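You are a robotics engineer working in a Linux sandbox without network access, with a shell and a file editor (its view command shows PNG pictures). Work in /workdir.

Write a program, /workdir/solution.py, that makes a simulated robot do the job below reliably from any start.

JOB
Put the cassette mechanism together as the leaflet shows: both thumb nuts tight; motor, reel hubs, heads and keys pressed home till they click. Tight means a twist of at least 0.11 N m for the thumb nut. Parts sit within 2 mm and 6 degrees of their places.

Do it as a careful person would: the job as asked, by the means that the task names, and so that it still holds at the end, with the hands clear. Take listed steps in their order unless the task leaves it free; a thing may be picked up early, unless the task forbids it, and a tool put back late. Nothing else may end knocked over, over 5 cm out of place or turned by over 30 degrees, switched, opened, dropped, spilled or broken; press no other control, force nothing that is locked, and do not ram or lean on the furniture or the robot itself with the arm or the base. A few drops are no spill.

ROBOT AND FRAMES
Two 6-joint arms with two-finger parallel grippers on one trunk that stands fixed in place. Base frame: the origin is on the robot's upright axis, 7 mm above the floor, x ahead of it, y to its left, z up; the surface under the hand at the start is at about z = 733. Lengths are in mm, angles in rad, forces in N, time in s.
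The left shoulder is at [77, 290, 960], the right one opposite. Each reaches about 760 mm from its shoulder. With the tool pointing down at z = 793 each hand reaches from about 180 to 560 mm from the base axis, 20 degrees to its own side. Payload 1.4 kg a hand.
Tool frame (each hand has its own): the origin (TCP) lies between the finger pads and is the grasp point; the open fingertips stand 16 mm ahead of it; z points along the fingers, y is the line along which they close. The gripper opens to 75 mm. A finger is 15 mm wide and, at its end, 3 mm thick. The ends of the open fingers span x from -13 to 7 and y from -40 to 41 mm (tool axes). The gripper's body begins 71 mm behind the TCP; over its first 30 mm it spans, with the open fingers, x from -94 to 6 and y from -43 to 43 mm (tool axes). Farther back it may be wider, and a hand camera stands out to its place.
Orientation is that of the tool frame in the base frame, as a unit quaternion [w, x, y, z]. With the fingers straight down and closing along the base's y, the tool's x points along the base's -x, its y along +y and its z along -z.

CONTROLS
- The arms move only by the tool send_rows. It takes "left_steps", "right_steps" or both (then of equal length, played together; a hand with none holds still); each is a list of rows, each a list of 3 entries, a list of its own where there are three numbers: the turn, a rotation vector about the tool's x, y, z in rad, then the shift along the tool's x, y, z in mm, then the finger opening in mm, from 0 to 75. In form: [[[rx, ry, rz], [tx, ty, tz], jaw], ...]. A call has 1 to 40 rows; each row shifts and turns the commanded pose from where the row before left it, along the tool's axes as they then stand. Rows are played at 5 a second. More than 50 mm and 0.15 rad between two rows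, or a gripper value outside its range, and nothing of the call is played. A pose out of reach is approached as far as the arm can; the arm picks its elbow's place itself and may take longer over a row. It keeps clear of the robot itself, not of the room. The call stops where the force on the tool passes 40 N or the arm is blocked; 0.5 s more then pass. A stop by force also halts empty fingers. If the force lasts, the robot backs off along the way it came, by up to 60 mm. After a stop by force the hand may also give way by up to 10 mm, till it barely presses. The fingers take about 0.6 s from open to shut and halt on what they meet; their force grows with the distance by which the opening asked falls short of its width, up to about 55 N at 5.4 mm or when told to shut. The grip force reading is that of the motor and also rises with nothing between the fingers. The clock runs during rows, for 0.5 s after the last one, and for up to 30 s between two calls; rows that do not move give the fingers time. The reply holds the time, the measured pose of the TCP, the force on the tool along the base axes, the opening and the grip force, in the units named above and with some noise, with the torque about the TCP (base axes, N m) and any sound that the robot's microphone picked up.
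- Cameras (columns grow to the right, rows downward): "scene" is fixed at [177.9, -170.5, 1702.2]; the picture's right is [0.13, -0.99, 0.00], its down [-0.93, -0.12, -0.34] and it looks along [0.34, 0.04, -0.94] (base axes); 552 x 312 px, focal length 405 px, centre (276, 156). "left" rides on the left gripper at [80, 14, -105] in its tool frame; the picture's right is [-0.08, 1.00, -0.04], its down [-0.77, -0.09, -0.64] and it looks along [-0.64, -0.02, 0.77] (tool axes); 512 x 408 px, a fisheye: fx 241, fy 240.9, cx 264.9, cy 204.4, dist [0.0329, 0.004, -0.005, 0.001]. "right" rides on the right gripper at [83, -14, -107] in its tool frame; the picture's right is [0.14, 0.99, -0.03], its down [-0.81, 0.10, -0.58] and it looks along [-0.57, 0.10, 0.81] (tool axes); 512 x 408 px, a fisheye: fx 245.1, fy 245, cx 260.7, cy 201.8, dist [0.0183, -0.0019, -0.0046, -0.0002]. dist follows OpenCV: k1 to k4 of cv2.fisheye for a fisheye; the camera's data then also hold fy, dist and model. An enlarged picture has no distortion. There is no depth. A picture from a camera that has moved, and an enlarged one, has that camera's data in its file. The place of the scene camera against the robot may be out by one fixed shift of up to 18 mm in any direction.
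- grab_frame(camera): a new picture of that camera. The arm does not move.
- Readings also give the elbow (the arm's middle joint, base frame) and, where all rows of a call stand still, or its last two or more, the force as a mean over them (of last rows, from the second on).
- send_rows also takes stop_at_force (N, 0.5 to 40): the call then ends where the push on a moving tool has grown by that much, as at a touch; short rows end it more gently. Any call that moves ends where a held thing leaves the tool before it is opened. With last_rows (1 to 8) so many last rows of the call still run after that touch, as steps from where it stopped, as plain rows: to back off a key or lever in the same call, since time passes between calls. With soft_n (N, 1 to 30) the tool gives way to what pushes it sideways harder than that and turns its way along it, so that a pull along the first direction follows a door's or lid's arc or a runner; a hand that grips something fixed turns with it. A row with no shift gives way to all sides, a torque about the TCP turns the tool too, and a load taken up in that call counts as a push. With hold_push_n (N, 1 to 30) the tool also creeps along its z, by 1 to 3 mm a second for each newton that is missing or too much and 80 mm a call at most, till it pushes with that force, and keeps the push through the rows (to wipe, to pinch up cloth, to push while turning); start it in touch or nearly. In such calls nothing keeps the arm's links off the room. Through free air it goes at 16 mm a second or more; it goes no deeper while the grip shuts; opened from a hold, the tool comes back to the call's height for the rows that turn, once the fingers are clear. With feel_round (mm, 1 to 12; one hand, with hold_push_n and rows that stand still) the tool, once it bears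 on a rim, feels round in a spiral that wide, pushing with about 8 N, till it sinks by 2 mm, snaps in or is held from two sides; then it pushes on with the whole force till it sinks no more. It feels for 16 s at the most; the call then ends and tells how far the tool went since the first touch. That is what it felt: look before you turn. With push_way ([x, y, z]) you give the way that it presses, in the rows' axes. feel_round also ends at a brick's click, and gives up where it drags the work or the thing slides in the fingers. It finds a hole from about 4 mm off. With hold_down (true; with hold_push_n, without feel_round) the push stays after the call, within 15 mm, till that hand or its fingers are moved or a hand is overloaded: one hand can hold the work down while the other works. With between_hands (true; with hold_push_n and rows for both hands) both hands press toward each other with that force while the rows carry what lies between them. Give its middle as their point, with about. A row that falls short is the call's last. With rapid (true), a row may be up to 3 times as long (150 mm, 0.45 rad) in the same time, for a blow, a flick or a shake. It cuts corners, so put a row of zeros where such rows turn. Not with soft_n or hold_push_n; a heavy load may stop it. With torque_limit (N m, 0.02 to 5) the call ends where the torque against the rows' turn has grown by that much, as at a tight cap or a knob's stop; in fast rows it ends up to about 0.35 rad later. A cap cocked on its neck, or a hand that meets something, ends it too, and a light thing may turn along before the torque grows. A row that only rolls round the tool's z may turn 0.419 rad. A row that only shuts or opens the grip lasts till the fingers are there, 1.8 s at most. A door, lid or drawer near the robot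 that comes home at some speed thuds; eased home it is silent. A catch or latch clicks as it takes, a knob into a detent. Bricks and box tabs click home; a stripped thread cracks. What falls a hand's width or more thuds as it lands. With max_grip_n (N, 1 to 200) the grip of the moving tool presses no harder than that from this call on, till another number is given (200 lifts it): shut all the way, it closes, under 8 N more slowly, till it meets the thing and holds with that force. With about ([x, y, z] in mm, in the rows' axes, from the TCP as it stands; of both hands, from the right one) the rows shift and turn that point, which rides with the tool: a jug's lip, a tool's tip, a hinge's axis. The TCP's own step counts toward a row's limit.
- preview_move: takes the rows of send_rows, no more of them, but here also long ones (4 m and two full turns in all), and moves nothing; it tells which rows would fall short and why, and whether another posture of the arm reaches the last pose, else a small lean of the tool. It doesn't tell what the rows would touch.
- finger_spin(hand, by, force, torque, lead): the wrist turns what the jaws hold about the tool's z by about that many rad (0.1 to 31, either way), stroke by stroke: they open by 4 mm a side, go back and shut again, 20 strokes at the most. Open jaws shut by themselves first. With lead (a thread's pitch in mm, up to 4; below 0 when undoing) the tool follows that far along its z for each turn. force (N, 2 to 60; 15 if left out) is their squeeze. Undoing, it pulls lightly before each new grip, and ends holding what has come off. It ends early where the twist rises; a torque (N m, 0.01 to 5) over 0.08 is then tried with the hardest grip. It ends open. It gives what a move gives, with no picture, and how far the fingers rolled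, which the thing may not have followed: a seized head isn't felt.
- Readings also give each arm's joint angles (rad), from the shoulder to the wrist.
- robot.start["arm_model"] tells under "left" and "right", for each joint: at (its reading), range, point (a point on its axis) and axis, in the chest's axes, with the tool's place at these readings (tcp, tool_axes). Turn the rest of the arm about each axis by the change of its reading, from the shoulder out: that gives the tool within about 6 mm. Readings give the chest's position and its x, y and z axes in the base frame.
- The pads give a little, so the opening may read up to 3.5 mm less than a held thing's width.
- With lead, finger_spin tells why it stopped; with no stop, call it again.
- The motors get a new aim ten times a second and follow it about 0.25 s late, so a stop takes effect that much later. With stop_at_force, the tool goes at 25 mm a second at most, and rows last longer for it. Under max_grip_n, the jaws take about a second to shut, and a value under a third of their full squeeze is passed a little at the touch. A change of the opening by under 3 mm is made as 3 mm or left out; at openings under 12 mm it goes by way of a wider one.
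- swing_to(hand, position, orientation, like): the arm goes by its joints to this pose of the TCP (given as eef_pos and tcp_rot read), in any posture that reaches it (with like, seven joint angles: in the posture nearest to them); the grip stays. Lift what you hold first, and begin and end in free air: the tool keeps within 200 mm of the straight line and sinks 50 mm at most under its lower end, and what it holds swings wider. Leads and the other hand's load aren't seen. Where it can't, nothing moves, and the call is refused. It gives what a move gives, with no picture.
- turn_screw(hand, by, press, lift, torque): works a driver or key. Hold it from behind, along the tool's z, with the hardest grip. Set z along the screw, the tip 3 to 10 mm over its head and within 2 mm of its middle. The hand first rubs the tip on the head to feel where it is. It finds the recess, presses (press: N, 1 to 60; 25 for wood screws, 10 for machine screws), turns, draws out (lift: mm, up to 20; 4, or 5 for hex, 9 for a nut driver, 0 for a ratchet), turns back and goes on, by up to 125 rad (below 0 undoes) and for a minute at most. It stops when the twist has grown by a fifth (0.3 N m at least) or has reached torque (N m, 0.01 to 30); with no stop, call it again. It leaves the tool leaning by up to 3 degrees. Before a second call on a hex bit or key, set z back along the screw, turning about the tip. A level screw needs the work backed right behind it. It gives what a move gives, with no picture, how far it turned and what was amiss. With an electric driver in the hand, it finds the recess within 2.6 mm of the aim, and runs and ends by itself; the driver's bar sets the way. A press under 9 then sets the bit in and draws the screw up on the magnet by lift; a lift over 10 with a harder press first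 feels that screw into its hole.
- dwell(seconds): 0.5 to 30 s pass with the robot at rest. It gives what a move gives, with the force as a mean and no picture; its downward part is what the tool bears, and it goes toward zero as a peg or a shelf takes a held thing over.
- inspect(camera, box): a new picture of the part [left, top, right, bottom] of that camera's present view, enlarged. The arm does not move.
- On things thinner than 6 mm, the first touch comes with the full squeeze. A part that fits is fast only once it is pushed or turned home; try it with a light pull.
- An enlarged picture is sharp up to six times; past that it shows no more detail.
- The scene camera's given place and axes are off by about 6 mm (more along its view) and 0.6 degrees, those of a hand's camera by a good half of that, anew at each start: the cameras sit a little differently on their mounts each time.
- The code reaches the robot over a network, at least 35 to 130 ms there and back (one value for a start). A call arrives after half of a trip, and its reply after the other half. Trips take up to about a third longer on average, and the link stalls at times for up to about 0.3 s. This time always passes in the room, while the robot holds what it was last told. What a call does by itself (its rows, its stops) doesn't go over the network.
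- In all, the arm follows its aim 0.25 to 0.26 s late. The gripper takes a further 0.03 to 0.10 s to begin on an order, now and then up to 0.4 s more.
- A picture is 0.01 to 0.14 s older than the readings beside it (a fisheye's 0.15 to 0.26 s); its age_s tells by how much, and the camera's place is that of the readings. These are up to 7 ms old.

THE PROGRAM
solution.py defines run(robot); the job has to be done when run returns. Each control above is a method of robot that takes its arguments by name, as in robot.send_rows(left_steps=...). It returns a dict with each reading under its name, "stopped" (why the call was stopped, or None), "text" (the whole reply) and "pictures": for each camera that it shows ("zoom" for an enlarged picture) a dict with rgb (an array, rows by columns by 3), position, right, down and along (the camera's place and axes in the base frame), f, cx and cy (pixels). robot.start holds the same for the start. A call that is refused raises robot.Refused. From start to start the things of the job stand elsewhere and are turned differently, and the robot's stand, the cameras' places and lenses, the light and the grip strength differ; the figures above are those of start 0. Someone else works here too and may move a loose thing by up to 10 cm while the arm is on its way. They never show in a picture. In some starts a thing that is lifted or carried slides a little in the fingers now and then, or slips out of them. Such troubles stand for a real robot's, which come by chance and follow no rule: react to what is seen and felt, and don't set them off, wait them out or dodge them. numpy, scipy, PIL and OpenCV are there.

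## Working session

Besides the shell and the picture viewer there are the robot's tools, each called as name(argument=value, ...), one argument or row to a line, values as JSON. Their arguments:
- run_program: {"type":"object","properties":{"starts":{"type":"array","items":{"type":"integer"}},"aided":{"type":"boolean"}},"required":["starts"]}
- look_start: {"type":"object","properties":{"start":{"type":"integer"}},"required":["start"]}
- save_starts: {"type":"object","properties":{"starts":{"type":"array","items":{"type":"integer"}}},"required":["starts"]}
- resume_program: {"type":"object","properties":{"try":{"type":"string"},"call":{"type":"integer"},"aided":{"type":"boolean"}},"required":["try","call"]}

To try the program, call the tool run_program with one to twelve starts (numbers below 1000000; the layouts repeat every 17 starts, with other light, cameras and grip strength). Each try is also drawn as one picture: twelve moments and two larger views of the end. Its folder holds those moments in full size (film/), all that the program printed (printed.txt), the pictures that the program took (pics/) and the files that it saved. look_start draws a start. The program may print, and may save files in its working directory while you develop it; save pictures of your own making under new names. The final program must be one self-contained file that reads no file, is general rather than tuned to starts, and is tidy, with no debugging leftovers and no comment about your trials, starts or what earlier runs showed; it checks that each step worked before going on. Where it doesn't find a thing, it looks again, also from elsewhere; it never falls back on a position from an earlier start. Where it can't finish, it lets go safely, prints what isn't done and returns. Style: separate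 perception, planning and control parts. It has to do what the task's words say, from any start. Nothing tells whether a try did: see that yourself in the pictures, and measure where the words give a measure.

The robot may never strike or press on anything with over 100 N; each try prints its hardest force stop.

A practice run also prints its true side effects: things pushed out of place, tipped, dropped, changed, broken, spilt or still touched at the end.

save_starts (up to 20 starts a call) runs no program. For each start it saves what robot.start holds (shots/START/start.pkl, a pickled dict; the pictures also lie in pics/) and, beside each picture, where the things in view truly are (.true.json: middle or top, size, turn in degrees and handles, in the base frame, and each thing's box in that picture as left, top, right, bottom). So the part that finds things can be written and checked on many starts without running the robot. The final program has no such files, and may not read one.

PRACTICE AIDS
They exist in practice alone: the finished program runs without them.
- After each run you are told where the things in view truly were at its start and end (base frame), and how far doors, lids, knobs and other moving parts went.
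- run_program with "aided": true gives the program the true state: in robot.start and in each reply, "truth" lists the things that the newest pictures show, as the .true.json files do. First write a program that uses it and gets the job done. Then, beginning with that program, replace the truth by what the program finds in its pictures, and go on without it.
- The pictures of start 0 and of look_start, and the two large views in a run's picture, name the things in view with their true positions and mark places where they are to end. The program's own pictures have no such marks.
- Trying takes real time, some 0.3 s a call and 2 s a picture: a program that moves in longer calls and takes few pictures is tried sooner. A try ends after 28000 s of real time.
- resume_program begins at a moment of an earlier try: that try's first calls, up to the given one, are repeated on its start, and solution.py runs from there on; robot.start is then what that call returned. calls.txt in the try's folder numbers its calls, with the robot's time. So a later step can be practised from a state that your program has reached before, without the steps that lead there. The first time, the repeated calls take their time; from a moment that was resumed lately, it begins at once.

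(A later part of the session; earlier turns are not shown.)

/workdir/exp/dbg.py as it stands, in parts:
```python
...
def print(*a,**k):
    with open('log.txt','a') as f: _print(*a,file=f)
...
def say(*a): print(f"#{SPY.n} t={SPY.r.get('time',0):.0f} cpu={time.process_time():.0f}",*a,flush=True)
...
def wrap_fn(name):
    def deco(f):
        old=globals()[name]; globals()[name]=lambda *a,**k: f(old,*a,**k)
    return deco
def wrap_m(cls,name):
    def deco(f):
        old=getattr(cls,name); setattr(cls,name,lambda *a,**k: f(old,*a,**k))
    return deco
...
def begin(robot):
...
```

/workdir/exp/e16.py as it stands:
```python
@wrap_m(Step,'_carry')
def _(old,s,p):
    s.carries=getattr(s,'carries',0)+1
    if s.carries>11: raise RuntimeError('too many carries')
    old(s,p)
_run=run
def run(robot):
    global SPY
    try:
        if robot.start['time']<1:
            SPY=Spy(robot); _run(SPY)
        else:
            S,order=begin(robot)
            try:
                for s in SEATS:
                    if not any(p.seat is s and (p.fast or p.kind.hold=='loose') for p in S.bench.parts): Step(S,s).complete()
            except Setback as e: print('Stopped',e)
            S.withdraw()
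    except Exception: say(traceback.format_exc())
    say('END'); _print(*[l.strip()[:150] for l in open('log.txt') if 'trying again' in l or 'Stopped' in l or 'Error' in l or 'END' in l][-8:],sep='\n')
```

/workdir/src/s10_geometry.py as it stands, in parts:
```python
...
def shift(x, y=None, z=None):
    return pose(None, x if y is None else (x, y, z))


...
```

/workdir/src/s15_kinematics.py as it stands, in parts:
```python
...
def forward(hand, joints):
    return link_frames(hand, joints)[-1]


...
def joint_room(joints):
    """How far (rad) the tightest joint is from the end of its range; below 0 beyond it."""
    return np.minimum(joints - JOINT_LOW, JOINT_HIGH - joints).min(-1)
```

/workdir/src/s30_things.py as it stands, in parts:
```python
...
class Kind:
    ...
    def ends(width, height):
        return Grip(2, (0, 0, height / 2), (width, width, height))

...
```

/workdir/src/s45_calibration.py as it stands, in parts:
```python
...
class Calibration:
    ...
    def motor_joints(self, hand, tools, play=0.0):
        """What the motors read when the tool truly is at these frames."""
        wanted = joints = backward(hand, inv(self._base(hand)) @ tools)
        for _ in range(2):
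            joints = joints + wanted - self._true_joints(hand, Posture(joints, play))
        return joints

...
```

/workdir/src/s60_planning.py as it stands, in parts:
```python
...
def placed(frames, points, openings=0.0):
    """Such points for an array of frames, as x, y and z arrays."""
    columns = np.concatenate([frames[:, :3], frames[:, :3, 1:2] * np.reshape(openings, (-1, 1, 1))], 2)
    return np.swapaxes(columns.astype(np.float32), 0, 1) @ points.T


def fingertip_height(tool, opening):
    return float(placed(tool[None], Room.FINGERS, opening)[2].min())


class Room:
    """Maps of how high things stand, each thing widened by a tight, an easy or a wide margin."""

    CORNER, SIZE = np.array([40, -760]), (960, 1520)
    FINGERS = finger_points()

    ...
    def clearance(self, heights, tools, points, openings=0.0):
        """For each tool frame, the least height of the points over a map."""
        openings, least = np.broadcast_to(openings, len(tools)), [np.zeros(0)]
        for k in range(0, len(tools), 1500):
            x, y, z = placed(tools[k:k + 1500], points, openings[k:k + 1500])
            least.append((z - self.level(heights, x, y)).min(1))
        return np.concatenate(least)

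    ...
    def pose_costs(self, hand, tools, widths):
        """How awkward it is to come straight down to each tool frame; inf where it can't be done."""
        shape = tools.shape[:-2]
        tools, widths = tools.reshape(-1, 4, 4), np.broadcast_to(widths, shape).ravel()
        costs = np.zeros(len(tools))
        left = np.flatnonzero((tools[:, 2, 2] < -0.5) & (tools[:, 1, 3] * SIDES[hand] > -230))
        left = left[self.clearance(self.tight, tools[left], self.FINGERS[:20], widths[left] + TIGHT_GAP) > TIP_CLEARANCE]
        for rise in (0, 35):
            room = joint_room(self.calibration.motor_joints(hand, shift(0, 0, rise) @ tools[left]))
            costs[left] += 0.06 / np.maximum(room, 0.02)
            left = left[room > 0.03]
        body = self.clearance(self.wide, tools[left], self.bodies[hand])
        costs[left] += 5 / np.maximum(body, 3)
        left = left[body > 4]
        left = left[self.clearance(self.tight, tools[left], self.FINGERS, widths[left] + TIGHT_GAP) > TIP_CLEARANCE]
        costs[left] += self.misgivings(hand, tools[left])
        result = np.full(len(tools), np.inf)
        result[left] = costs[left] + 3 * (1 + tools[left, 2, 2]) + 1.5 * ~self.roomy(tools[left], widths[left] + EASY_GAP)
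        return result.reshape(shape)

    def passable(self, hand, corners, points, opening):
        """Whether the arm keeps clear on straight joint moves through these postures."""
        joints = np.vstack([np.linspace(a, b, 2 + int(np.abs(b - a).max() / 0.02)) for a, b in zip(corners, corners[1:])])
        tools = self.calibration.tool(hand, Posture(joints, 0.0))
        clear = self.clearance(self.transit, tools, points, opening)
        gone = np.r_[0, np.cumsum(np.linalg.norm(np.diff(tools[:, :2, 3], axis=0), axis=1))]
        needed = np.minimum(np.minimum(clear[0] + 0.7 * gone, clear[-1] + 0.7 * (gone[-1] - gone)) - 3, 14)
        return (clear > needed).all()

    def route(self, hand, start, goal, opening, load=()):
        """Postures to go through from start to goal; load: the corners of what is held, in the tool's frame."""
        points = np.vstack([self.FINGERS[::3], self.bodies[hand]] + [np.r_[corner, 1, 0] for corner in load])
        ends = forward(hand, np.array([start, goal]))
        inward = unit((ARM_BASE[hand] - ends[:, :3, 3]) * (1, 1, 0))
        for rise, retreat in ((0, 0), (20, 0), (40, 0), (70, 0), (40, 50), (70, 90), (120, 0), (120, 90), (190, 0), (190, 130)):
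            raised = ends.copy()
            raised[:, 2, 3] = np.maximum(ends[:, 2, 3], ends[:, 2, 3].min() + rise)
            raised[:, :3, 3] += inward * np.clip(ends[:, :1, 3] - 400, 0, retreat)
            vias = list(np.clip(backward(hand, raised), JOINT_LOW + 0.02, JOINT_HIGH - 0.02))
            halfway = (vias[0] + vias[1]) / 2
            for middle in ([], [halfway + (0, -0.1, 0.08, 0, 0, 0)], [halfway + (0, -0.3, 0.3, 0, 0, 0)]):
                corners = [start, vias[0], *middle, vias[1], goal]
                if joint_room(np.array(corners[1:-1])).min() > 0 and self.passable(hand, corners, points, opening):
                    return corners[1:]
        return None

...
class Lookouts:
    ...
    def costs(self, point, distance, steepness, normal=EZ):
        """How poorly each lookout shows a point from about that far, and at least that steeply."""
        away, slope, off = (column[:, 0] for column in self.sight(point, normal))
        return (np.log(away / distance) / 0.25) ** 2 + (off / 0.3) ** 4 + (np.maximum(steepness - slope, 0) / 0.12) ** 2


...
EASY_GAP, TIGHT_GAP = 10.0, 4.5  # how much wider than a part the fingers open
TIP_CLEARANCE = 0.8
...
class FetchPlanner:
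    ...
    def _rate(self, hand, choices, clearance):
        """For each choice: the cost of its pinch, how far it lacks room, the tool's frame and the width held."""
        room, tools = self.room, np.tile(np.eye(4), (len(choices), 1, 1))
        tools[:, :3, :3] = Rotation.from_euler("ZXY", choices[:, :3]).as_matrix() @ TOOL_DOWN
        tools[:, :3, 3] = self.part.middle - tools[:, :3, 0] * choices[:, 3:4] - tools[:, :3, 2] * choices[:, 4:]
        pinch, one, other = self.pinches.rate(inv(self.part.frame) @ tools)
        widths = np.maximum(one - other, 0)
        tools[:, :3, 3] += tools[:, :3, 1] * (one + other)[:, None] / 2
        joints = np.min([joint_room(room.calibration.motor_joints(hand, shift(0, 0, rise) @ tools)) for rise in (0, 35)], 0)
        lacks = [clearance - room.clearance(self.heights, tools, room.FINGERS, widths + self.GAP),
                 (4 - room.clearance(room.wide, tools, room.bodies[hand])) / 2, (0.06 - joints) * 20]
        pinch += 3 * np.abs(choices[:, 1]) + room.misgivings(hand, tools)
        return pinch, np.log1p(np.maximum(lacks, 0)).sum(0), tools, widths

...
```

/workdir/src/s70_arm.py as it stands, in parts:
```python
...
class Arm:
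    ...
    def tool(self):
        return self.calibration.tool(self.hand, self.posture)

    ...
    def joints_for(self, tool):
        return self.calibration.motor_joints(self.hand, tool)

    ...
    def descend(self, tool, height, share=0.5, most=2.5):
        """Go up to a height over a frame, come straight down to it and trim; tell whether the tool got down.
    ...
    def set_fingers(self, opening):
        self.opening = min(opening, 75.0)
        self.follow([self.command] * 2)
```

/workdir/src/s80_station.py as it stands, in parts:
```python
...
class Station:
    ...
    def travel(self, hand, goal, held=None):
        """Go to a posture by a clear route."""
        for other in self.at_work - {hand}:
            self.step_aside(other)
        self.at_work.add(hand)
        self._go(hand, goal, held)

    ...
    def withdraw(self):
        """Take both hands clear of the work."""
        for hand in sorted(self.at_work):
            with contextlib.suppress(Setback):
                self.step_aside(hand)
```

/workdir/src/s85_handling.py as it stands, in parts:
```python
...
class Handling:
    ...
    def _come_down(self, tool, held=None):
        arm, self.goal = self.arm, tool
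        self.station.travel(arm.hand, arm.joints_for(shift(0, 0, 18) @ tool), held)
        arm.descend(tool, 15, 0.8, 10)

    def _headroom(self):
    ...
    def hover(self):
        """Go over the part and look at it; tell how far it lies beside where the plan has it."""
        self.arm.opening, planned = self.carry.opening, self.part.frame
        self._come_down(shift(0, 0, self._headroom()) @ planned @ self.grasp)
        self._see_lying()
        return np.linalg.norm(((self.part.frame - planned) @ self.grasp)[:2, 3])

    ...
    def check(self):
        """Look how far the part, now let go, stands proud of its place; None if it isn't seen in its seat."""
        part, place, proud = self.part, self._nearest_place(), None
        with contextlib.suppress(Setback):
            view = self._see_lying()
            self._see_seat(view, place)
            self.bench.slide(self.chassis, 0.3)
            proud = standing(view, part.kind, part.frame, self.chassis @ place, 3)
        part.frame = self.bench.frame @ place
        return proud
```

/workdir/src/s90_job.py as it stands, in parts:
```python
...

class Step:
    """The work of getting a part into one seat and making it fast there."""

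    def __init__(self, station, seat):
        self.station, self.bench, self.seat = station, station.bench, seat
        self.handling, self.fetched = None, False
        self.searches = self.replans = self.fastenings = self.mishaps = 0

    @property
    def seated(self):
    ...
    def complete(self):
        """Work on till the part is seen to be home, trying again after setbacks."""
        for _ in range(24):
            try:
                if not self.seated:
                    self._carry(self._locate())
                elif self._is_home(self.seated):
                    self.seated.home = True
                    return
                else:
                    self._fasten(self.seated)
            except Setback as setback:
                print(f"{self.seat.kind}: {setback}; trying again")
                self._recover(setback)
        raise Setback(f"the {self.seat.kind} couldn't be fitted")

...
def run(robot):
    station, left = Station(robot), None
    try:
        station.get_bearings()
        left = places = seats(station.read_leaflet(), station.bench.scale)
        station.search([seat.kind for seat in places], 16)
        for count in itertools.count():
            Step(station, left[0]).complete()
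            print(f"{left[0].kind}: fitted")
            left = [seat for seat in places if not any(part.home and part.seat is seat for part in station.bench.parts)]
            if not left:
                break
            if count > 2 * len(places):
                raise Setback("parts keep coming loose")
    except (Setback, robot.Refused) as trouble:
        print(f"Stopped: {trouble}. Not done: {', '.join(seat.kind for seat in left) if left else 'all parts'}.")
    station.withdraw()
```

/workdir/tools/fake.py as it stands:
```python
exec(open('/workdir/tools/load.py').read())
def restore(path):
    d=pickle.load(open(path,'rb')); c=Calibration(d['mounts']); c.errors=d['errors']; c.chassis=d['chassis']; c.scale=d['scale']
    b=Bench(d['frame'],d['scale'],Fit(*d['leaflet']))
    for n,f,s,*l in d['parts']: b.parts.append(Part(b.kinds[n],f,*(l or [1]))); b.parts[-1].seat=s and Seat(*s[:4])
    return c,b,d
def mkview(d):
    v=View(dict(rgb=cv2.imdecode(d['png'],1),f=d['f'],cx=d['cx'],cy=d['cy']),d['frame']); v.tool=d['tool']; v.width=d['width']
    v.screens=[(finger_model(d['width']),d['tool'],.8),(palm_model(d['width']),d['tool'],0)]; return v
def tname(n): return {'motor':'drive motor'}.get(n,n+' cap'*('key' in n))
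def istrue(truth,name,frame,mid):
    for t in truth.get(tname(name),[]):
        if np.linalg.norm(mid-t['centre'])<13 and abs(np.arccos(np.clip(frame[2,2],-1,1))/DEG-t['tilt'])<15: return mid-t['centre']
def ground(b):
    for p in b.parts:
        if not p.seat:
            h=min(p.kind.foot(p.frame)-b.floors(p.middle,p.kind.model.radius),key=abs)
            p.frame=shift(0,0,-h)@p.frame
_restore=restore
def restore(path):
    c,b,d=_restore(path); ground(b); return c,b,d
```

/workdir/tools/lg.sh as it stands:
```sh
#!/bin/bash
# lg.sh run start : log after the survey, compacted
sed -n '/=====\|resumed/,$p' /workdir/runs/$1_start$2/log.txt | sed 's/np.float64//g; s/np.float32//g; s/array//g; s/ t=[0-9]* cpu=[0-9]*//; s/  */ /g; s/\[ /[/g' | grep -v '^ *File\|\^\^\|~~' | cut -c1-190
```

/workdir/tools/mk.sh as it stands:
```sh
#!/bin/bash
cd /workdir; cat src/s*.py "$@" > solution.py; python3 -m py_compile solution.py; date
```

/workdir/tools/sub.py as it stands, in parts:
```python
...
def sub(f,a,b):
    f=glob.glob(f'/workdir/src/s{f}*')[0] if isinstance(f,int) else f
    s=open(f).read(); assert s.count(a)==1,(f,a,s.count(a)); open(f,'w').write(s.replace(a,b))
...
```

View /tmp/m.png

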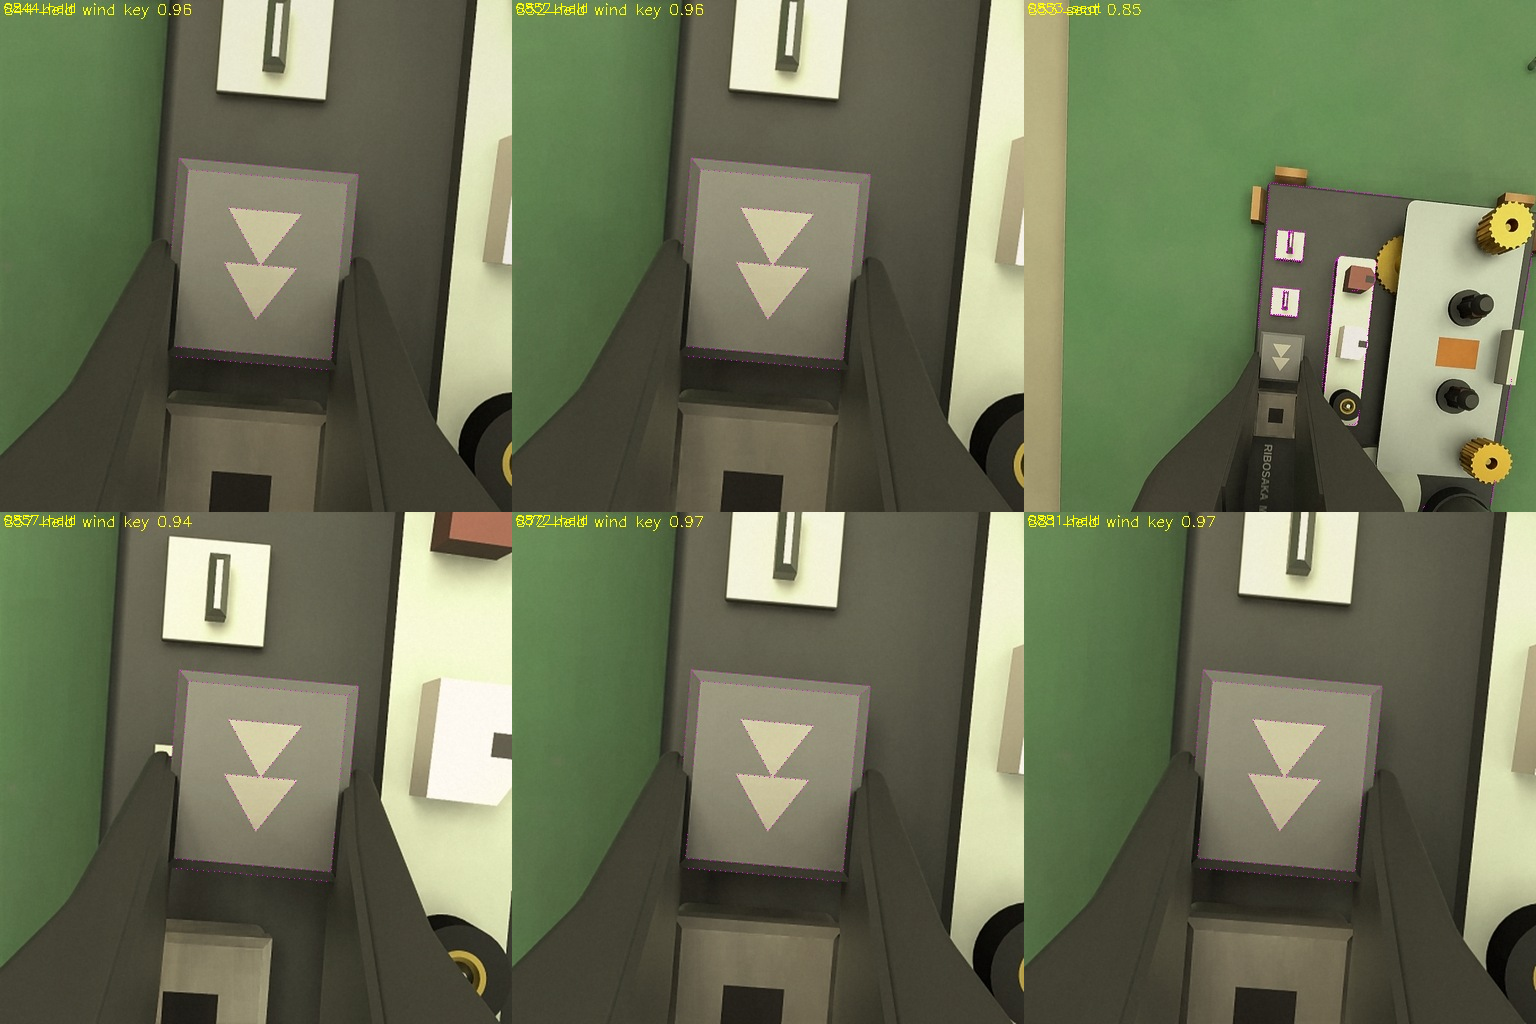

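```bash
cd /workdir && cat tools/sub.py && python3 - <<'EOF'
exec(open('tools/sub.py').read())
sub(60,'''def fingertip_height(tool, opening):
    return float(placed(tool[None], Room.FINGERS, opening)[2].min())
''','''def fingertip_height(tool, opening):
    return float(placed(tool[None], Room.FINGERS, opening)[2].min())


def plate_room(hand, joints, openings):
    """For each posture, how much nearer the robot would let the fingers come to its own plate; below 0 it refuses."""
    x, y, z = placed(forward(hand, joints), Room.FINGERS[::3], openings)
    return np.linalg.norm(np.maximum([x - 150, np.abs(y) - 410, np.abs(z - 818) - 24], 0), axis=0).min(1) - 17
''')
sub(60,'''        for rise in (0, 35):
            room = joint_room(self.calibration.motor_joints(hand, shift(0, 0, rise) @ tools[left]))
            costs[left] += 0.06 / np.maximum(room, 0.02)
            left = left[room > 0.03]
''','''        for rise in (0, 35):
            joints = self.calibration.motor_joints(hand, shift(0, 0, rise) @ tools[left])
            room, near = joint_room(joints), tools[left, 0, 3] < 230
            room[near] *= plate_room(hand, joints[near], widths[left][near] + EASY_GAP) > 0
            costs[left] += 0.06 / np.maximum(room, 0.02)
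            left = left[room > 0.03]
''')
sub(60,'''        left = left[self.clearance(self.tight, tools[left], self.FINGERS, widths[left] + TIGHT_GAP) > TIP_CLEARANCE]
        costs''','''        for gap in (TIGHT_GAP, 0):
            left = left[self.clearance(self.tight, tools[left], self.FINGERS, widths[left] + gap) > TIP_CLEARANCE]
        costs''')
sub(60,'''        return (clear > needed).all()
''','''        plate = plate_room(hand, joints, opening)
        return (clear > needed).all() and plate.min() > min(plate[0], plate[-1], 6) - 1
''')
sub(60,'''            raised[:, :3, 3] += inward * np.clip(ends[:, :1, 3] - 400, 0, retreat)
''','''            raised[:, :3, 3] += inward * np.clip(ends[:, :1, 3] - 400, 0, retreat)
            raised[:, 0, 3] += np.clip(225 - ends[:, 0, 3], 0, rise) * (np.abs(ends[:, 1, 3]) < 430)
''')
sub(60,'''        joints = np.min([joint_room(room.calibration.motor_joints(hand, shift(0, 0, rise) @ tools)) for rise in (0, 35)], 0)
        lacks = [clearance - room.clearance(self.heights, tools, room.FINGERS, widths + self.GAP),
                 (4 - room.clearance(room.wide, tools, room.bodies[hand])) / 2, (0.06 - joints) * 20]
''','''        joints = np.array([room.calibration.motor_joints(hand, shift(0, 0, rise) @ tools) for rise in (0, 35)])
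        lacks = [clearance - room.clearance(self.heights, tools, room.FINGERS, widths + self.GAP),
                 (4 - room.clearance(room.wide, tools, room.bodies[hand])) / 2, (0.06 - joint_room(joints).min(0)) * 20,
                 (3 - plate_room(hand, joints[1], widths + self.GAP)) / 3]
''')
sub(85,'''        self.station.travel(arm.hand, arm.joints_for(shift(0, 0, 18) @ tool), held)
        arm.descend(tool, 15, 0.8, 10)
''','''        for height in (15, 8, 2):
            above = arm.joints_for(shift(0, 0, height + 3) @ tool)
            if plate_room(arm.hand, above[None], arm.opening)[0] > 3:
                break
        self.station.travel(arm.hand, above, held)
        arm.descend(tool, height, 0.8, 10)
''')
sub(85,'''        self.arm.opening, planned = self.carry.opening, self.part.frame
''','''        planned = self.part.frame
        self.arm.set_fingers(self.carry.opening)
''')
EOF
tools/mk.sh; cat tools/plan_all.py; cat src/s55*.py | sed -n 1,75p
```

```text
import glob
def sub(f,a,b):
    f=glob.glob(f'/workdir/src/s{f}*')[0] if isinstance(f,int) else f
    s=open(f).read(); assert s.count(a)==1,(f,a,s.count(a)); open(f,'w').write(s.replace(a,b))
def between(f,a,b,new):
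    """replace from a up to (not including) b; b None = end"""
    f=glob.glob(f'/workdir/src/s{f}*')[0] if isinstance(f,int) else f
    s=open(f).read(); assert s.count(a)==1,(f,a,s.count(a)); i=s.index(a); j=s.index(b,i+1) if b else len(s); open(f,'w').write(s[:i]+new+s[j:])
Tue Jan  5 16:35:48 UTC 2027
exec(open('/workdir/tools/fake.py').read())
import re, multiprocessing as mp
def job(f):
    c,b,d=restore(f); b.parts=[p for p in b.parts if p.likeness>.43]; out=[]; t00=time.time()
    for s in seats(d['order'],b.scale):
        ps=sorted([p for p in b.parts if p.kind.name==s.kind and not p.seat],key=lambda p:-p.likeness); txt=s.kind.split()[0][:5]+s.kind.split()[-1][0]+':'
        if not ps: ps=[Part(b.kinds[s.kind],None,1)]; b.parts+=ps; txt+='?'
        else:
            p=ps[0]; t0=time.time()
            for n in range(5):
                R=Room(b,c,p); r=plan_carry(R,p,s,n==0)
                if r is None: txt+='NONE'+str(p.middle.round()); break
                T=p.frame@r.grasp; txt+=f"{r.hand[0]}{r.cost:.0f}@{np.arccos(-T[2,2])/DEG*(1 if T[2,0]<0 else -1):.0f}{'F'*bool(abs(r.opening-r.width-8)<1e-3 and r.release is not None)} "
                if r.release is None:
                    txt+=f"s{min(R.pose_costs(r.hand,shift(0,0,h)@b.frame@shift(s.place)@p.kind.twins@r.grasp,r.width).min() for h in (0,2)):.0f}"; break
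                goal=r.release@inv(r.grasp)
                if p.kind.round: goal=goal@turn(heading(-goal[2,:2])*EZ)
                down=max(p.kind.rests,key=lambda dn:-goal[2,:3]@dn); p.frame=goal
                g=turn(swing(p.frame[:3,:3]@down,-EZ),p.middle)@p.frame; p.frame=shift(0,0,b.board_top-p.kind.foot(g))@g
            if time.time()-t0>12: txt+=f'({time.time()-t0:.0f}s)'
            if n==0 and r and r.cost<4.5 and 'head' not in s.kind: txt=''
        ps[0].frame=b.frame@shift(s.place); ps[0].seat=s; out.append(txt)
    return ' | '.join(filter(None,out))+f' [{time.time()-t00:.0f}s]'
F={}
for f in sorted(glob.glob('runs/0*/state.pkl')):
    if int(f[5:8])>=15: F[int(re.search(r'start(\d+)',f).group(1))%17]=f
K=[int(a) for a in sys.argv[1:]] or sorted(F)
with mp.Pool(2) as p:
    for k,r in zip(K,p.imap(job,[F[k] for k in K])): print(k,F[k][5:16],r,flush=True)
# =====================================================================================
# PERCEPTION: finding the parts
# =====================================================================================


def fit_part(views, kind, frame, prior, anchor=None, off=1.2):
    """Fit a part from a frame that is about off mm wrong: first its plain shape, then its teeth."""
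    anchor = frame if anchor is None else anchor
    reach = max(4, off * max(view.pixels_per_mm(frame[:3, 3]) for view in views))
    frame = fit(views, kind.plain, frame, prior, np.geomspace(reach, 3.5, 4), anchor, 350).frame
    if kind.plain is not kind.model:
        phases = [turn(2 * np.pi * k / 4 / kind.repeats * EZ) for k in range(4)]
        frame = max((fit(views, kind.model, frame @ phase, prior, (reach / 2 + 1, 3), anchor @ phase, 350)
                     for phase in phases), key=lambda result: result.support).frame
    if kind.large:  # the plate's upper and lower edges are easily mistaken for each other
        frame = max((fit(views, kind.model, views[0].farther(frame, depth), prior, (4, 3, 2), anchor, 350)
                     for depth in (-3, -1.5, 0, 1.5, 3)), key=lambda result: result.support).frame
    if kind.round:
        anchor = anchor @ turn(step_between(anchor, frame)[2] * EZ)
    return fit(views, kind.model, frame, prior, (3, 2, 2), anchor)


def untwisted(kind, result, frame):
    """The fit of a round part, turned about its axis to head like an earlier frame."""
    if kind.round:
        result = result._replace(frame=pose(rot(swing(frame[:3, 2], result.frame[:3, 2])) @ frame[:3, :3], result.frame[:3, 3]))
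    return result


def refind_lying(view, kind, frame):
    """Fit a part that should lie about as it was seen before."""
    edges = EdgeMap(view, apply(frame, kind.model.middle), max(0.6, kind.model.radius / 50))
    prior = stiffness((0.04, 0.04, 0.2), (6, 6, 3), frame)
    guesses = [shift(0, 0, rise) @ frame for rise in (-8, -4, 0, 4)]
    result = max((fit_part([view], kind, guess, prior, frame) for _, guess in edges.best(kind.plain, guesses, 22, 2)),
                 key=lambda each: each.support)
    if 0.3 < result.support < 0.55:  # if it is the arm that errs, what hides the part is out by as much
        view, error = copy.copy(view), shift((result.frame - frame)[:3, 3])
        view.screens = view.screens[:2] + [(model, error @ place, margin) for model, place, margin in view.screens[2:]]
        result = max(result, fit_part([view], kind, error @ frame, prior, frame), key=lambda each: each.support + 0.1 * (each is result))
    return untwisted(kind, result, frame)


def refind_held(view, kind, frame, tool):
    """Fit a part in the fingers. It is taken to have slid or turned far between the pads only if that fits much better."""
    prior = stiffness((0.05, 0.1, 0.05), (2, 0.7, 2), inv(tool) @ frame)
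    result = fit_part([view], kind, frame, prior)
    if result.support < 0.7:
        edges = EdgeMap(view, apply(frame, kind.model.middle), max(0.6, kind.model.radius / 50), level=False)
        guesses = [view.farther(turn(degrees * DEG * tool[:3, 1], apply(tool, (0, 0, 12))) @ frame, depth)
                   for degrees in range(-24, 25, 6) for depth in (-5, 0, 5)]
        others = [fit_part([view], kind, guess, prior, frame) for _, guess in edges.best(kind.plain, guesses, 16, 3)]
        result = max([result] + others, key=lambda each: each.support + 0.12 * (each is result))
    return untwisted(kind, result, frame)


def aside(kind, off):
    """How far the holes or pegs of a part, whose frame is so far off its place, are beside what they go with."""
    span = 55 if kind.large else 0 if kind.round else 4
    ends = np.array([span * EX, -span * EX])
    return np.linalg.norm((apply(off, ends) - ends)[:, :2], axis=1).max()


def standing(view, kind, frame, place, leeway):
    """How far a part seen in a frame stands proud of its place; None if it is aside by over the leeway, or askew."""
    off, sight = inv(place) @ frame, apply(inv(place), view.eye)
    if aside(kind, off) > leeway or angle_between(off[:3, 2], EZ) > 10 * DEG:
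        return None
    return off[2, 3] - sight[2] * (off[:2, 3] @ sight[:2]) / (sight[:2] @ sight[:2] + 0.1 * sight[2] ** 2)


# What the parts' colours may look like: least and most of log(red / green), log(blue / green), log(brightness).
COLOURS = {"white": ((-0.2, -0.4, 4.5), (0.25, 0.2, 6)), "steel": ((-0.25, -0.5, 3.8), (0.25, 0.2, 6)),
           "black": ((-0.3, -0.6, 2), (0.3, 0.2, 4.6)), "yellow": ((-0.05, -4, 3.8), (0.5, -0.5, 6)),
           "brass": ((-0.1, -4, 3.3), (0.55, -0.3, 6)), "blue": ((-3, 0.1, 3), (0, 1.5, 6)),
```

```bash
cd /workdir && timeout 570 python3 tools/plan_all.py 2>&1 | cut -c1-330
```

```text
0 042_start15 reelg:l5@37 s1 | reelg:r5@37 s1 | camg:l5@30 s1 | flywhf:r5@22 s0 | deckp:r2@14 r3@23 s1 | reelh:r1@37 r6@39 r2@15 s0(31s) | eraseh:r2@14 r5@-38 s3(24s) | playh:r5@30 r4@53 s3(32s) [88s]
1 042_start15 flywhf:l5@22 s1 | deckp:r1@15 r1@8 s0 | eraseh:r1@1 r5@-38 s3(21s) | playh:l3@-23 r4@-37 s3(36s) | windk:r1@-8 r1@0 s0(22s) [83s]
2 033_start53 eraseh:r1@1 r5@-37 s3(25s) | playh:r4@-38 r3@-37 s3(33s) | recork:r0@33 r1@15 s0(42s) [102s]
3 042_start15 eraseh:r3@-22 r5@-38 s3(25s) | playh:r3@-22 r4@45 r3@-37 s4(68s) | pinchr:r2@-32 r2@-15 r2@-0 s0(61s) | windk:r1@0 r1@0 s0(19s) [176s]
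4 042_start15 eraseh:r1@1 r4@-38 s3(25s) | playh:r1@17 l3@45 r3@-37 s3(39s) [66s]
5 037_start73 eraseh:r2@8 r4@-38 s3(24s) | playh:r3@45 r3@-37 s3(30s) | playk:l1@-0 l1@-0 s0(20s) [75s]
6 042_start15 flywhf:l5@13 s1 | eraseh:r5@38 r5@-38 s3(19s) | playh:r5@46 l4@53 r3@-37 s3(62s) [83s]
7 033_start58 flywhf:l5@5 s1 | deckp:r2@15 r1@8 s0 | eraseh:r1@-1 r5@-38 s3(18s) | playh:r4@39 r3@-37 s3(31s) [51s]
8 037_start76 flywhf:l1@43 r3@8 s0 | eraseh:r1@0 r4@-38 s3(22s) | playh:r3@46 r3@-37 s3(28s) [59s]
9 033_start60 reelg:l5@-37 s1 | eraseh:r5@-37 s3 | playh:r3@-21 r3@-37 s3(30s) [32s]
10 037_start78 eraseh:r1@0 r4@-38 s3(21s) | playh:r1@-1 r3@45 r3@-37 s3(70s) | windk:r1@7 l1@-0 s0(22s) [116s]
11 037_start79 eraseh:r2@-16 r5@-37 s3(25s) | playh:r3@-21 r3@-37 s3(29s) [56s]
12 037_start80 eraseh:r6@-37 s3(24s) | playh:r4@46 r3@-37 s3(31s) [57s]
```

```bash
cd /workdir && python3 - <<'EOF'
exec(open('tools/sub.py').read())
sub(90,'''class Step:
''','''TROUBLES = (Setback, ValueError, IndexError, cv2.error)  # the others come of pictures that show too little for a fit


class Step:
''')
sub(90,'''            except Setback as setback:
''','''            except TROUBLES as setback:
''')
sub(90,'''with contextlib.suppress(Setback):''','''with contextlib.suppress(*TROUBLES):''')
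sub(90,'''except (Setback, robot.Refused) as trouble''','''except (*TROUBLES, robot.Refused) as trouble''')
sub(90,'''=====


TROUBLES''','''=====

TROUBLES''')
EOF
cat > exp/e21.py <<'EOF'
ONLY={3:[13],1:[13,14,15]}
@wrap_fn('seats')
def _(old,order,scale):
    S=old(order,scale); return S
_complete=Step.complete
def run(robot):
    try:
        S,order=begin(robot)
        try:
            for k in ONLY[START%17]: Step(S,SEATS[k]).complete()
        except Setback as e: print('Stopped',e)
        S.withdraw()
    except Exception: say(traceback.format_exc())
    say('END'); _print(*[l.strip()[:150] for l in open('log.txt') if 'trying again' in l or 'Stopped' in l or 'Error' in l or 'END' in l][-8:],sep='\n')
EOF
cat >> exp/e16.py <<'EOF'
@wrap_m(Step,'_recover')
def _(old,s,e):
    if not isinstance(e,Setback): say('ODD Error',traceback.format_exc())
    old(s,e)
EOF
tools/mk.sh exp/dbg.py exp/e16.py exp/e21.py
```

```text
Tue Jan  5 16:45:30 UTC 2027
```

run_program(
  starts=[156,173,190,207],
  aided=true,
)

```text
start 156: the program ran to its end; ended at 585 s after 219 calls; force stops 0; side effects: none; picture: runs/044_start156/film.png
truly, at the start (base frame, mm): flywheel middle [426.0, 77.0, 745.0], turned -76.0 degrees; idler gear middle [326.0, 203.0, 741.0], turned 140.0 degrees; cam gear middle [438.0, 200.0, 737.0], turned -157.0 degrees; reel gear middle [408.0, 22.0, 745.0], turned -90.0 degrees; reel gear middle [528.0, 110.0, 745.0], turned -93.0 degrees; deck plate middle [311.0, 86.0, 753.0], turned 73.0 degrees; pinch roller middle [178.0, -142.0, 737.0], turned -94.0 degrees; drive motor middle [267.0, -122.0, 753.0], turned -158.0 degrees; thumb nut middle [356.0, -36.0, 745.0], turned -104.0 degrees; reel hub middle [234.0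, -499.0, 738.0], turned 31.0 degrees; thumb nut middle [281.0, -513.0, 736.0], turned 161.0 degrees; play head middle [214.0, -190.0, 745.0], turned 167.0 degrees; erase head middle [197.0, -488.0, 735.0], turned -35.0 degrees; record key cap middle [207.0, -408.0, 746.0], turned 115.0 degrees; wind key cap middle [401.0, -306.0, 746.0], turned -49.0 degrees; play key cap middle [403.0, -374.0, 746.0], turned -145.0 degrees
truly, at the end (base frame, mm): flywheel middle [426.0, 77.0, 745.0], turned -76.0 degrees; idler gear middle [326.0, 203.0, 741.0], turned 140.0 degrees; cam gear middle [438.0, 200.0, 737.0], turned -157.0 degrees; reel gear middle [408.0, 22.0, 745.0], turned -90.0 degrees; reel gear middle [528.0, 110.0, 745.0], turned -93.0 degrees; deck plate middle [311.0, 86.0, 753.0], turned 73.0 degrees; pinch roller middle [168.0, -167.0, 737.0], turned 80.0 degrees; drive motor middle [267.0, -122.0, 753.0], turned -158.0 degrees; thumb nut middle [356.0, -36.0, 745.0], turned -104.0 degrees; reel hub middle [234.0, -499.0, 738.0], turned 31.0 degrees; thumb nut middle [281.0, -513.0, 736.0], turned 161.0 degrees; play head middle [214.0, -190.0, 745.0], turned 167.0 degrees; erase head middle [197.0, -488.0, 735.0], turned -35.0 degrees; record key cap middle [207.0, -408.0, 746.0], turned 115.0 degrees; wind key cap middle [401.0, -306.0, 746.0], turned -49.0 degrees; play key cap middle [403.0, -374.0, 746.0], turned -145.0 degrees
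pinch roller: the pinch roller can't be reached; trying again
pinch roller: the pinch roller can't be reached; trying again
pinch roller: the pinch roller can't be reached; trying again
pinch roller: the pinch roller can't be reached; trying again
pinch roller: the pinch roller can't be reached; trying again
if s.carries>11: raise RuntimeError('too many carries')
RuntimeError: too many carries
#219 t=585 cpu=331 END

start 173: the program ran to its end; ended at 355 s after 155 calls; force stops 0; side effects: none; picture: runs/044_start173/film.png
truly, at the start (base frame, mm): flywheel middle [426.0, 77.0, 745.0], turned -76.0 degrees; idler gear middle [326.0, 203.0, 741.0], turned 140.0 degrees; cam gear middle [438.0, 200.0, 737.0], turned -157.0 degrees; reel gear middle [408.0, 22.0, 745.0], turned -90.0 degrees; reel gear middle [528.0, 110.0, 745.0], turned -93.0 degrees; deck plate middle [311.0, 86.0, 753.0], turned 73.0 degrees; pinch roller middle [178.0, -142.0, 737.0], turned -94.0 degrees; drive motor middle [267.0, -122.0, 753.0], turned -158.0 degrees; thumb nut middle [356.0, -36.0, 745.0], turned -104.0 degrees; reel hub middle [234.0, -499.0, 738.0], turned 31.0 degrees; thumb nut middle [281.0, -513.0, 736.0], turned 161.0 degrees; play head middle [214.0, -190.0, 745.0], turned 167.0 degrees; erase head middle [197.0, -488.0, 735.0], turned -35.0 degrees; record key cap middle [207.0, -408.0, 746.0], turned 115.0 degrees; wind key cap middle [401.0, -306.0, 746.0], turned -49.0 degrees; play key cap middle [403.0, -374.0, 746.0], turned -145.0 degrees
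truly, at the end (base frame, mm): flywheel middle [426.0, 77.0, 745.0], turned -76.0 degrees; idler gear middle [326.0, 203.0, 741.0], turned 140.0 degrees; cam gear middle [438.0, 200.0, 737.0], turned -157.0 degrees; reel gear middle [408.0, 22.0, 745.0], turned -90.0 degrees; reel gear middle [528.0, 110.0, 745.0], turned -93.0 degrees; deck plate middle [311.0, 86.0, 753.0], turned 73.0 degrees; pinch roller middle [339.0, -163.0, 759.0], turned 114.0 degrees; drive motor middle [243.0, -197.0, 753.0], turned -138.0 degrees; thumb nut middle [356.0, -36.0, 745.0], turned -104.0 degrees; reel hub middle [234.0, -499.0, 738.0], turned 31.0 degrees; thumb nut middle [281.0, -513.0, 736.0], turned 161.0 degrees; play head middle [214.0, -190.0, 745.0], turned 167.0 degrees; erase head middle [197.0, -488.0, 735.0], turned -35.0 degrees; record key cap middle [207.0, -408.0, 746.0], turned 115.0 degrees; wind key cap middle [401.0, -306.0, 746.0], turned -49.0 degrees; play key cap middle [403.0, -374.0, 746.0], turned -145.0 degrees
pinch roller: the pinch roller isn't in the fingers as it should be; trying again
#155 t=355 cpu=125 END

start 190: the program ran to its end; ended at 427 s after 174 calls; force stops 0; side effects: none; picture: runs/044_start190/film.png
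truly, at the start (base frame, mm): flywheel middle [426.0, 77.0, 745.0], turned -76.0 degrees; idler gear middle [326.0, 203.0, 741.0], turned 140.0 degrees; cam gear middle [438.0, 200.0, 737.0], turned -157.0 degrees; reel gear middle [408.0, 22.0, 745.0], turned -90.0 degrees; reel gear middle [528.0, 110.0, 745.0], turned -93.0 degrees; deck plate middle [311.0, 86.0, 753.0], turned 73.0 degrees; pinch roller middle [178.0, -142.0, 737.0], turned -94.0 degrees; drive motor middle [267.0, -122.0, 753.0], turned -158.0 degrees; thumb nut middle [356.0, -36.0, 745.0], turned -104.0 degrees; reel hub middle [234.0, -499.0, 738.0], turned 31.0 degrees; thumb nut middle [281.0, -513.0, 736.0], turned 161.0 degrees; play head middle [214.0, -190.0, 745.0], turned 167.0 degrees; erase head middle [197.0, -488.0, 735.0], turned -35.0 degrees; record key cap middle [207.0, -408.0, 746.0], turned 115.0 degrees; wind key cap middle [401.0, -306.0, 746.0], turned -49.0 degrees; play key cap middle [403.0, -374.0, 746.0], turned -145.0 degrees
truly, at the end (base frame, mm): flywheel middle [426.0, 77.0, 745.0], turned -76.0 degrees; idler gear middle [326.0, 203.0, 741.0], turned 140.0 degrees; cam gear middle [438.0, 200.0, 737.0], turned -157.0 degrees; reel gear middle [408.0, 22.0, 745.0], turned -90.0 degrees; reel gear middle [528.0, 110.0, 745.0], turned -93.0 degrees; deck plate middle [311.0, 86.0, 753.0], turned 73.0 degrees; pinch roller middle [339.0, -162.0, 759.0], turned 129.0 degrees; drive motor middle [267.0, -122.0, 753.0], turned -158.0 degrees; thumb nut middle [356.0, -36.0, 745.0], turned -104.0 degrees; reel hub middle [234.0, -499.0, 738.0], turned 31.0 degrees; thumb nut middle [281.0, -513.0, 736.0], turned 161.0 degrees; play head middle [214.0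, -190.0, 745.0], turned 167.0 degrees; erase head middle [197.0, -488.0, 735.0], turned -35.0 degrees; record key cap middle [207.0, -408.0, 746.0], turned 115.0 degrees; wind key cap middle [401.0, -306.0, 746.0], turned -49.0 degrees; play key cap middle [403.0, -374.0, 746.0], turned -145.0 degrees
pinch roller: the pinch roller isn't where it was; trying again
pinch roller: the pinch roller isn't in the fingers as it should be; trying again
#174 t=427 cpu=179 END

start 207: the program ran to its end; ended at 422 s after 186 calls; force stops 0; side effects: none; picture: runs/044_start207/film.png
truly, at the start (base frame, mm): flywheel middle [426.0, 77.0, 745.0], turned -76.0 degrees; idler gear middle [326.0, 203.0, 741.0], turned 140.0 degrees; cam gear middle [438.0, 200.0, 737.0], turned -157.0 degrees; reel gear middle [408.0, 22.0, 745.0], turned -90.0 degrees; reel gear middle [528.0, 110.0, 745.0], turned -93.0 degrees; deck plate middle [311.0, 86.0, 753.0], turned 73.0 degrees; pinch roller middle [178.0, -142.0, 737.0], turned -94.0 degrees; drive motor middle [267.0, -122.0, 753.0], turned -158.0 degrees; thumb nut middle [356.0, -36.0, 745.0], turned -104.0 degrees; reel hub middle [234.0, -499.0, 738.0], turned 31.0 degrees; thumb nut middle [281.0, -513.0, 736.0], turned 161.0 degrees; play head middle [214.0, -190.0, 745.0], turned 167.0 degrees; erase head middle [197.0, -488.0, 735.0], turned -35.0 degrees; record key cap middle [207.0, -408.0, 746.0], turned 115.0 degrees; wind key cap middle [401.0, -306.0, 746.0], turned -49.0 degrees; play key cap middle [403.0, -374.0, 746.0], turned -145.0 degrees
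truly, at the end (base frame, mm): flywheel middle [426.0, 77.0, 745.0], turned -76.0 degrees; idler gear middle [326.0, 203.0, 741.0], turned 140.0 degrees; cam gear middle [438.0, 200.0, 737.0], turned -157.0 degrees; reel gear middle [408.0, 22.0, 745.0], turned -90.0 degrees; reel gear middle [528.0, 110.0, 745.0], turned -93.0 degrees; deck plate middle [311.0, 86.0, 753.0], turned 73.0 degrees; pinch roller middle [340.0, -162.0, 759.0], turned 114.0 degrees; drive motor middle [267.0, -122.0, 753.0], turned -158.0 degrees; thumb nut middle [356.0, -36.0, 745.0], turned -104.0 degrees; reel hub middle [234.0, -499.0, 738.0], turned 31.0 degrees; thumb nut middle [281.0, -513.0, 736.0], turned 161.0 degrees; play head middle [214.0, -190.0, 745.0], turned 167.0 degrees; erase head middle [197.0, -488.0, 735.0], turned -35.0 degrees; record key cap middle [207.0, -408.0, 746.0], turned 115.0 degrees; wind key cap middle [401.0, -306.0, 746.0], turned -49.0 degrees; play key cap middle [403.0, -374.0, 746.0], turned -145.0 degrees
pinch roller: the pinch roller isn't in the fingers as it should be; trying again
#186 t=422 cpu=170 END
```

```bash
cd /workdir && tools/lg.sh 044 156 | cut -c1-150 | grep -v "nearness" | head -62; for s in 173 190 207; do echo == $s; tools/lg.sh 044 $s | cut -c1-140 | grep "PLAN\|FETCH\|fingers\|spot\|trying" | head -19; done
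```

```text
#171 ===== 13 pinch roller
#171 PLAN pinch roller [184.11 -141.25 738.73] None
#171 FETCH None
pinch roller: the pinch roller can't be reached; trying again
#173 spot [180. -135. 749.] pinch roller 0.96 up [-1. 0.06 -0.01] (([0.55, 0.76, 1.73]), 90)
#173 PLAN pinch roller [183.64 -141.61 738.78] None
#173 FETCH None
pinch roller: the pinch roller can't be reached; trying again
#175 spot [179. -141. 739.] pinch roller 0.95 up [-1. -0.07 0.01] (([0.69, 0.76, 1.79]), 90)
#175 PLAN pinch roller [173.6 -140.86 738.72] None
#175 FETCH None
pinch roller: the pinch roller can't be reached; trying again
#177 spot [179. -141. 739.] pinch roller 0.98 up [-1. 0.08 -0.01] (([0.12, 0.98, 1.71]), 90)
#177 PLAN pinch roller [183.22 -141.41 738.74] None
#177 FETCH None
pinch roller: the pinch roller can't be reached; trying again
#179 spot [179. -141. 739.] pinch roller 0.97 up [-0.99 -0.15 -0.01] (([0.43, 0.65, 1.74]), 90)
#179 PLAN pinch roller [183.53 -141.73 738.78] None
#179 FETCH ('right', (6.7), (11.2), False, ([82., 28., -0.]))
#180 fingers 15.2 -> 15.7 [1.2 0.9 -0.1]
#183 lying 0.78 [-0.1 -0.3 2.4] [0. -0. 0.]
#184 desc [0.4 -0.3 -0.1] Fz 0.4
#185 lying 0.83 [0.3 0.1 -0.1] [0. 0. -0.]
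#186 fingers 0 -> 0.0 [2.4 3.4 2.9]
pinch roller: the pinch roller isn't in the fingers as it should be; trying again
#189 fingers 11.2 -> 11.0 [-0.1 0. -0. ]
#192 spot [178. -141. 739.]
#194 spot [178. -141. 739.]
#197 spot [178. -141. 739.]
#199 spot [177. -142. 752.] play head 0.43 up [1. -0.02 -0.03] (([-48.44, 23.52, -5.53]), 90)
#202 spot [177. -142. 752.]
#204 spot [177. -142. 752.]
#206 tile 5
#207 spot [168. -166. 744.] pinch roller 0.97 up [-1. 0.02 -0. ] (([0.55, 1.46, 1.75]), 90)
#207 PLAN pinch roller [173.58 -166.44 738.77] None
#207 FETCH None
pinch roller: the pinch roller can't be reached; trying again
#209 spot [169. -166. 739.] pinch roller 0.87 up [-1. 0.04 0. ] (([0.61, 0.22, 1.72]), 90)
#209 PLAN pinch roller [173.64 -167.67 738.7 ] None
#209 FETCH None
pinch roller: the pinch roller can't be reached; trying again
#211 spot [169. -167. 739.] pinch roller 0.87 up [-1. -0.08 0.01] (([0.1 , -0.12, 1.73]), 90)
#211 PLAN pinch roller [173.13 -168.01 738.7 ] None
#211 FETCH None
pinch roller: the pinch roller can't be reached; trying again
#213 spot [168. -167. 739.] pinch roller 0.78 up [-1. 0.05 0. ] (([1.12, -1.47, 1.63]), 90)
#213 PLAN pinch roller [174.15 -169.36 738.62] None
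#213 FETCH None
pinch roller: the pinch roller can't be reached; trying again
#215 spot [169. -168. 739.] pinch roller 0.79 up [-1. 0.05 0. ] (([0.98, -1.24, 1.64]), 90)
#215 PLAN pinch roller [174.01 -169.12 738.62] None
#215 FETCH None
pinch roller: the pinch roller can't be reached; trying again
#217 spot [169. -168. 739.] pinch roller 0.79 up [-1. -0.05 -0.01] (([1.08, -0.96, 1.6 ]), 90)
#217 PLAN pinch roller [164.05 -167.09 738.63] None
#217 FETCH None
pinch roller: the pinch roller can't be reached; trying again
#219 spot [169. -168. 739.] pinch roller 0.79 up [-1. 0.05 0. ] (([1.1 , -1.01, 1.64]), 90)
#219 Traceback (most recent call last):
 for k in ONLY[START%17]: Step(S,SEATS[k]).complete()
 old=getattr(cls,name); setattr(cls,name,lambda *a,**k: f(old,*a,**k))
 say('=====',k,s.seat.kind); old(s); save(s.station,ORDER,f'seat{k}')
== 173
#88 PLAN pinch roller [172.82 -143. 736.71] ('right', (13.0), (17.5), 'cost', (122.4), 'tilt', -23, (([341., -427., 760.]), 22))
#88 FETCH ('right', (7.1), (10.3), True, ([75., 28., 10.]))
#89 fingers 15.6 -> 15.5 [1.1 -0.1 1.7]
#98 fingers 8.6 -> 10.4 [-1.1 -0. 1.7]
#99 fingers 0 -> 10.0 [-0.1 -0. -0. ]
pinch roller: the pinch roller isn't in the fingers as it should be; trying again
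#107 fingers 16.5 -> 16.3 [-0.3 -0.5 0.2]
#110 spot [342. -424. 745.] pinch roller 0.86 up [-1. 0.04 -0. ] (([1.47, -1.13, 0.23]), 90)
#110 PLAN pinch roller [337.84 -427.73 745.24] ('right', (13.0), (23.0), 'cost', (1.9), 'tilt', -15, (([339., -429., 756.]), 45))
#111 fingers 23.0 -> 23.3 [2.1 -0.6 1.3]
#117 fingers 0 -> 11.8 [0.5 -0.2 -0.2]
#124 fingers 18.3 -> 18.1 [-0.4 0.1 0. ]
#127 spot [344. -425. 744.] pinch roller 0.9 up [0.01 -0. 1. ] (([1.9 , -0.5 , -0.07]), 0)
#127 PLAN pinch roller [342.94 -427.51 738.81] ('right', (13.0), (23.0), 'cost', (1.6), 'tilt', 0, None)
#128 fingers 23.0 -> 22.6 [0.4 -0.6 1.6]
#137 fingers 0 -> 11.5 [-0. 0. -0.3]
#151 fingers 18.0 -> 18.5 [0.1 0.3 -0.2]
== 190
#104 PLAN pinch roller [173.7 -141.81 737.86] ('right', (13.0), (17.5), 'cost', (120.0), 'tilt', -22, (([342., -426., 760.]), 22))
#104 FETCH None
#105 fingers 17.5 -> 17.5 [0.1 0.3 0. ]
pinch roller: the pinch roller isn't where it was; trying again
#111 spot [179. -142. 738.] pinch roller 0.97 up [-1. -0.04 0.01] (([1.58, 1.02, 0.97]), 90)
#111 PLAN pinch roller [184.67 -141.36 737.92] ('right', (13.0), (17.5), 'cost', (121.8), 'tilt', -23, (([344., -424., 760.]), 23))
#111 FETCH ('right', (6.8), (10.0), True, ([82., 27., 10.]))
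#112 fingers 15.3 -> 15.7 [-0.4 -0.2 -0.2]
#119 fingers 8.3 -> 11.5 [-1.5 -1.3 0.2]
#120 fingers 0 -> 11.2 [0. -0.1 0. ]
pinch roller: the pinch roller isn't in the fingers as it should be; trying again
#128 fingers 17.7 -> 18.2 [-0.2 -0.2 -0.1]
#131 spot [344. -425. 746.] pinch roller 0.85 up [-1. 0. 0.] (([-2.32, -1.7 , 1.2 ]), 90)
#131 PLAN pinch roller [337.8 -429.01 746.2 ] ('right', (13.0), (23.0), 'cost', (1.9), 'tilt', -15, (([339., -429., 757.]), 45))
#132 fingers 23.0 -> 23.1 [-0.7 -0.6 0. ]
#138 fingers 0 -> 11.9 [-0.4 0. -0.4]
#145 fingers 18.4 -> 17.8 [0.1 0.7 0.7]
#148 spot [343. -426. 745.] pinch roller 0.77 up [0. 0. 1.] (([-1.41, -1.91, 0.85]), 0)
#148 PLAN pinch roller [339.6 -427.89 739.75] ('right', (13.0), (23.0), 'cost', (1.6), 'tilt', 0, None)
== 207
#117 PLAN pinch roller [172.75 -141.01 737.02] ('right', (13.0), (23.0), 'cost', (117.9), 'tilt', -16, (([343., -425., 758.]), 15))
#117 FETCH ('right', (6.7), (10.1), True, ([80., 26., 18.]))
#118 fingers 15.2 -> 15.5 [0.4 0.7 -0. ]
#127 fingers 8.2 -> 10.4 [-1.9 -0. 0.8]
#128 fingers 0 -> 9.7 [-0.1 0.1 -0. ]
pinch roller: the pinch roller isn't in the fingers as it should be; trying again
#136 fingers 16.2 -> 16.6 [0.6 0.9 -0.1]
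#139 spot [344. -425. 745.] pinch roller 0.86 up [-1. 0.02 0. ] (([0.4 , -1.9 , 0.21]), 90)
#139 PLAN pinch roller [339.64 -426.76 745.2 ] ('right', (13.0), (23.0), 'cost', (1.9), 'tilt', -15, (([339., -429., 756.]), 45))
#140 fingers 23.0 -> 23.4 [0.1 -0.5 0.3]
#152 fingers 0 -> 11.9 [0.4 0.2 -0.1]
#159 fingers 18.4 -> 18.0 [-1.1 1.7 0.4]
#162 spot [343. -425. 744.] pinch roller 0.9 up [0.01 -0. 1. ] (([1. , -1.55, -0.11]), 0)
#162 PLAN pinch roller [341.02 -426.56 738.78] ('right', (13.0), (23.0), 'cost', (1.6), 'tilt', 0, None)
#163 fingers 23.0 -> 23.0 [0.7 -0.1 0.9]
#169 fingers 0 -> 11.5 [-0.7 -0.1 -0.8]
#182 fingers 18.0 -> 17.6 [-0.4 0.6 0.3]
```

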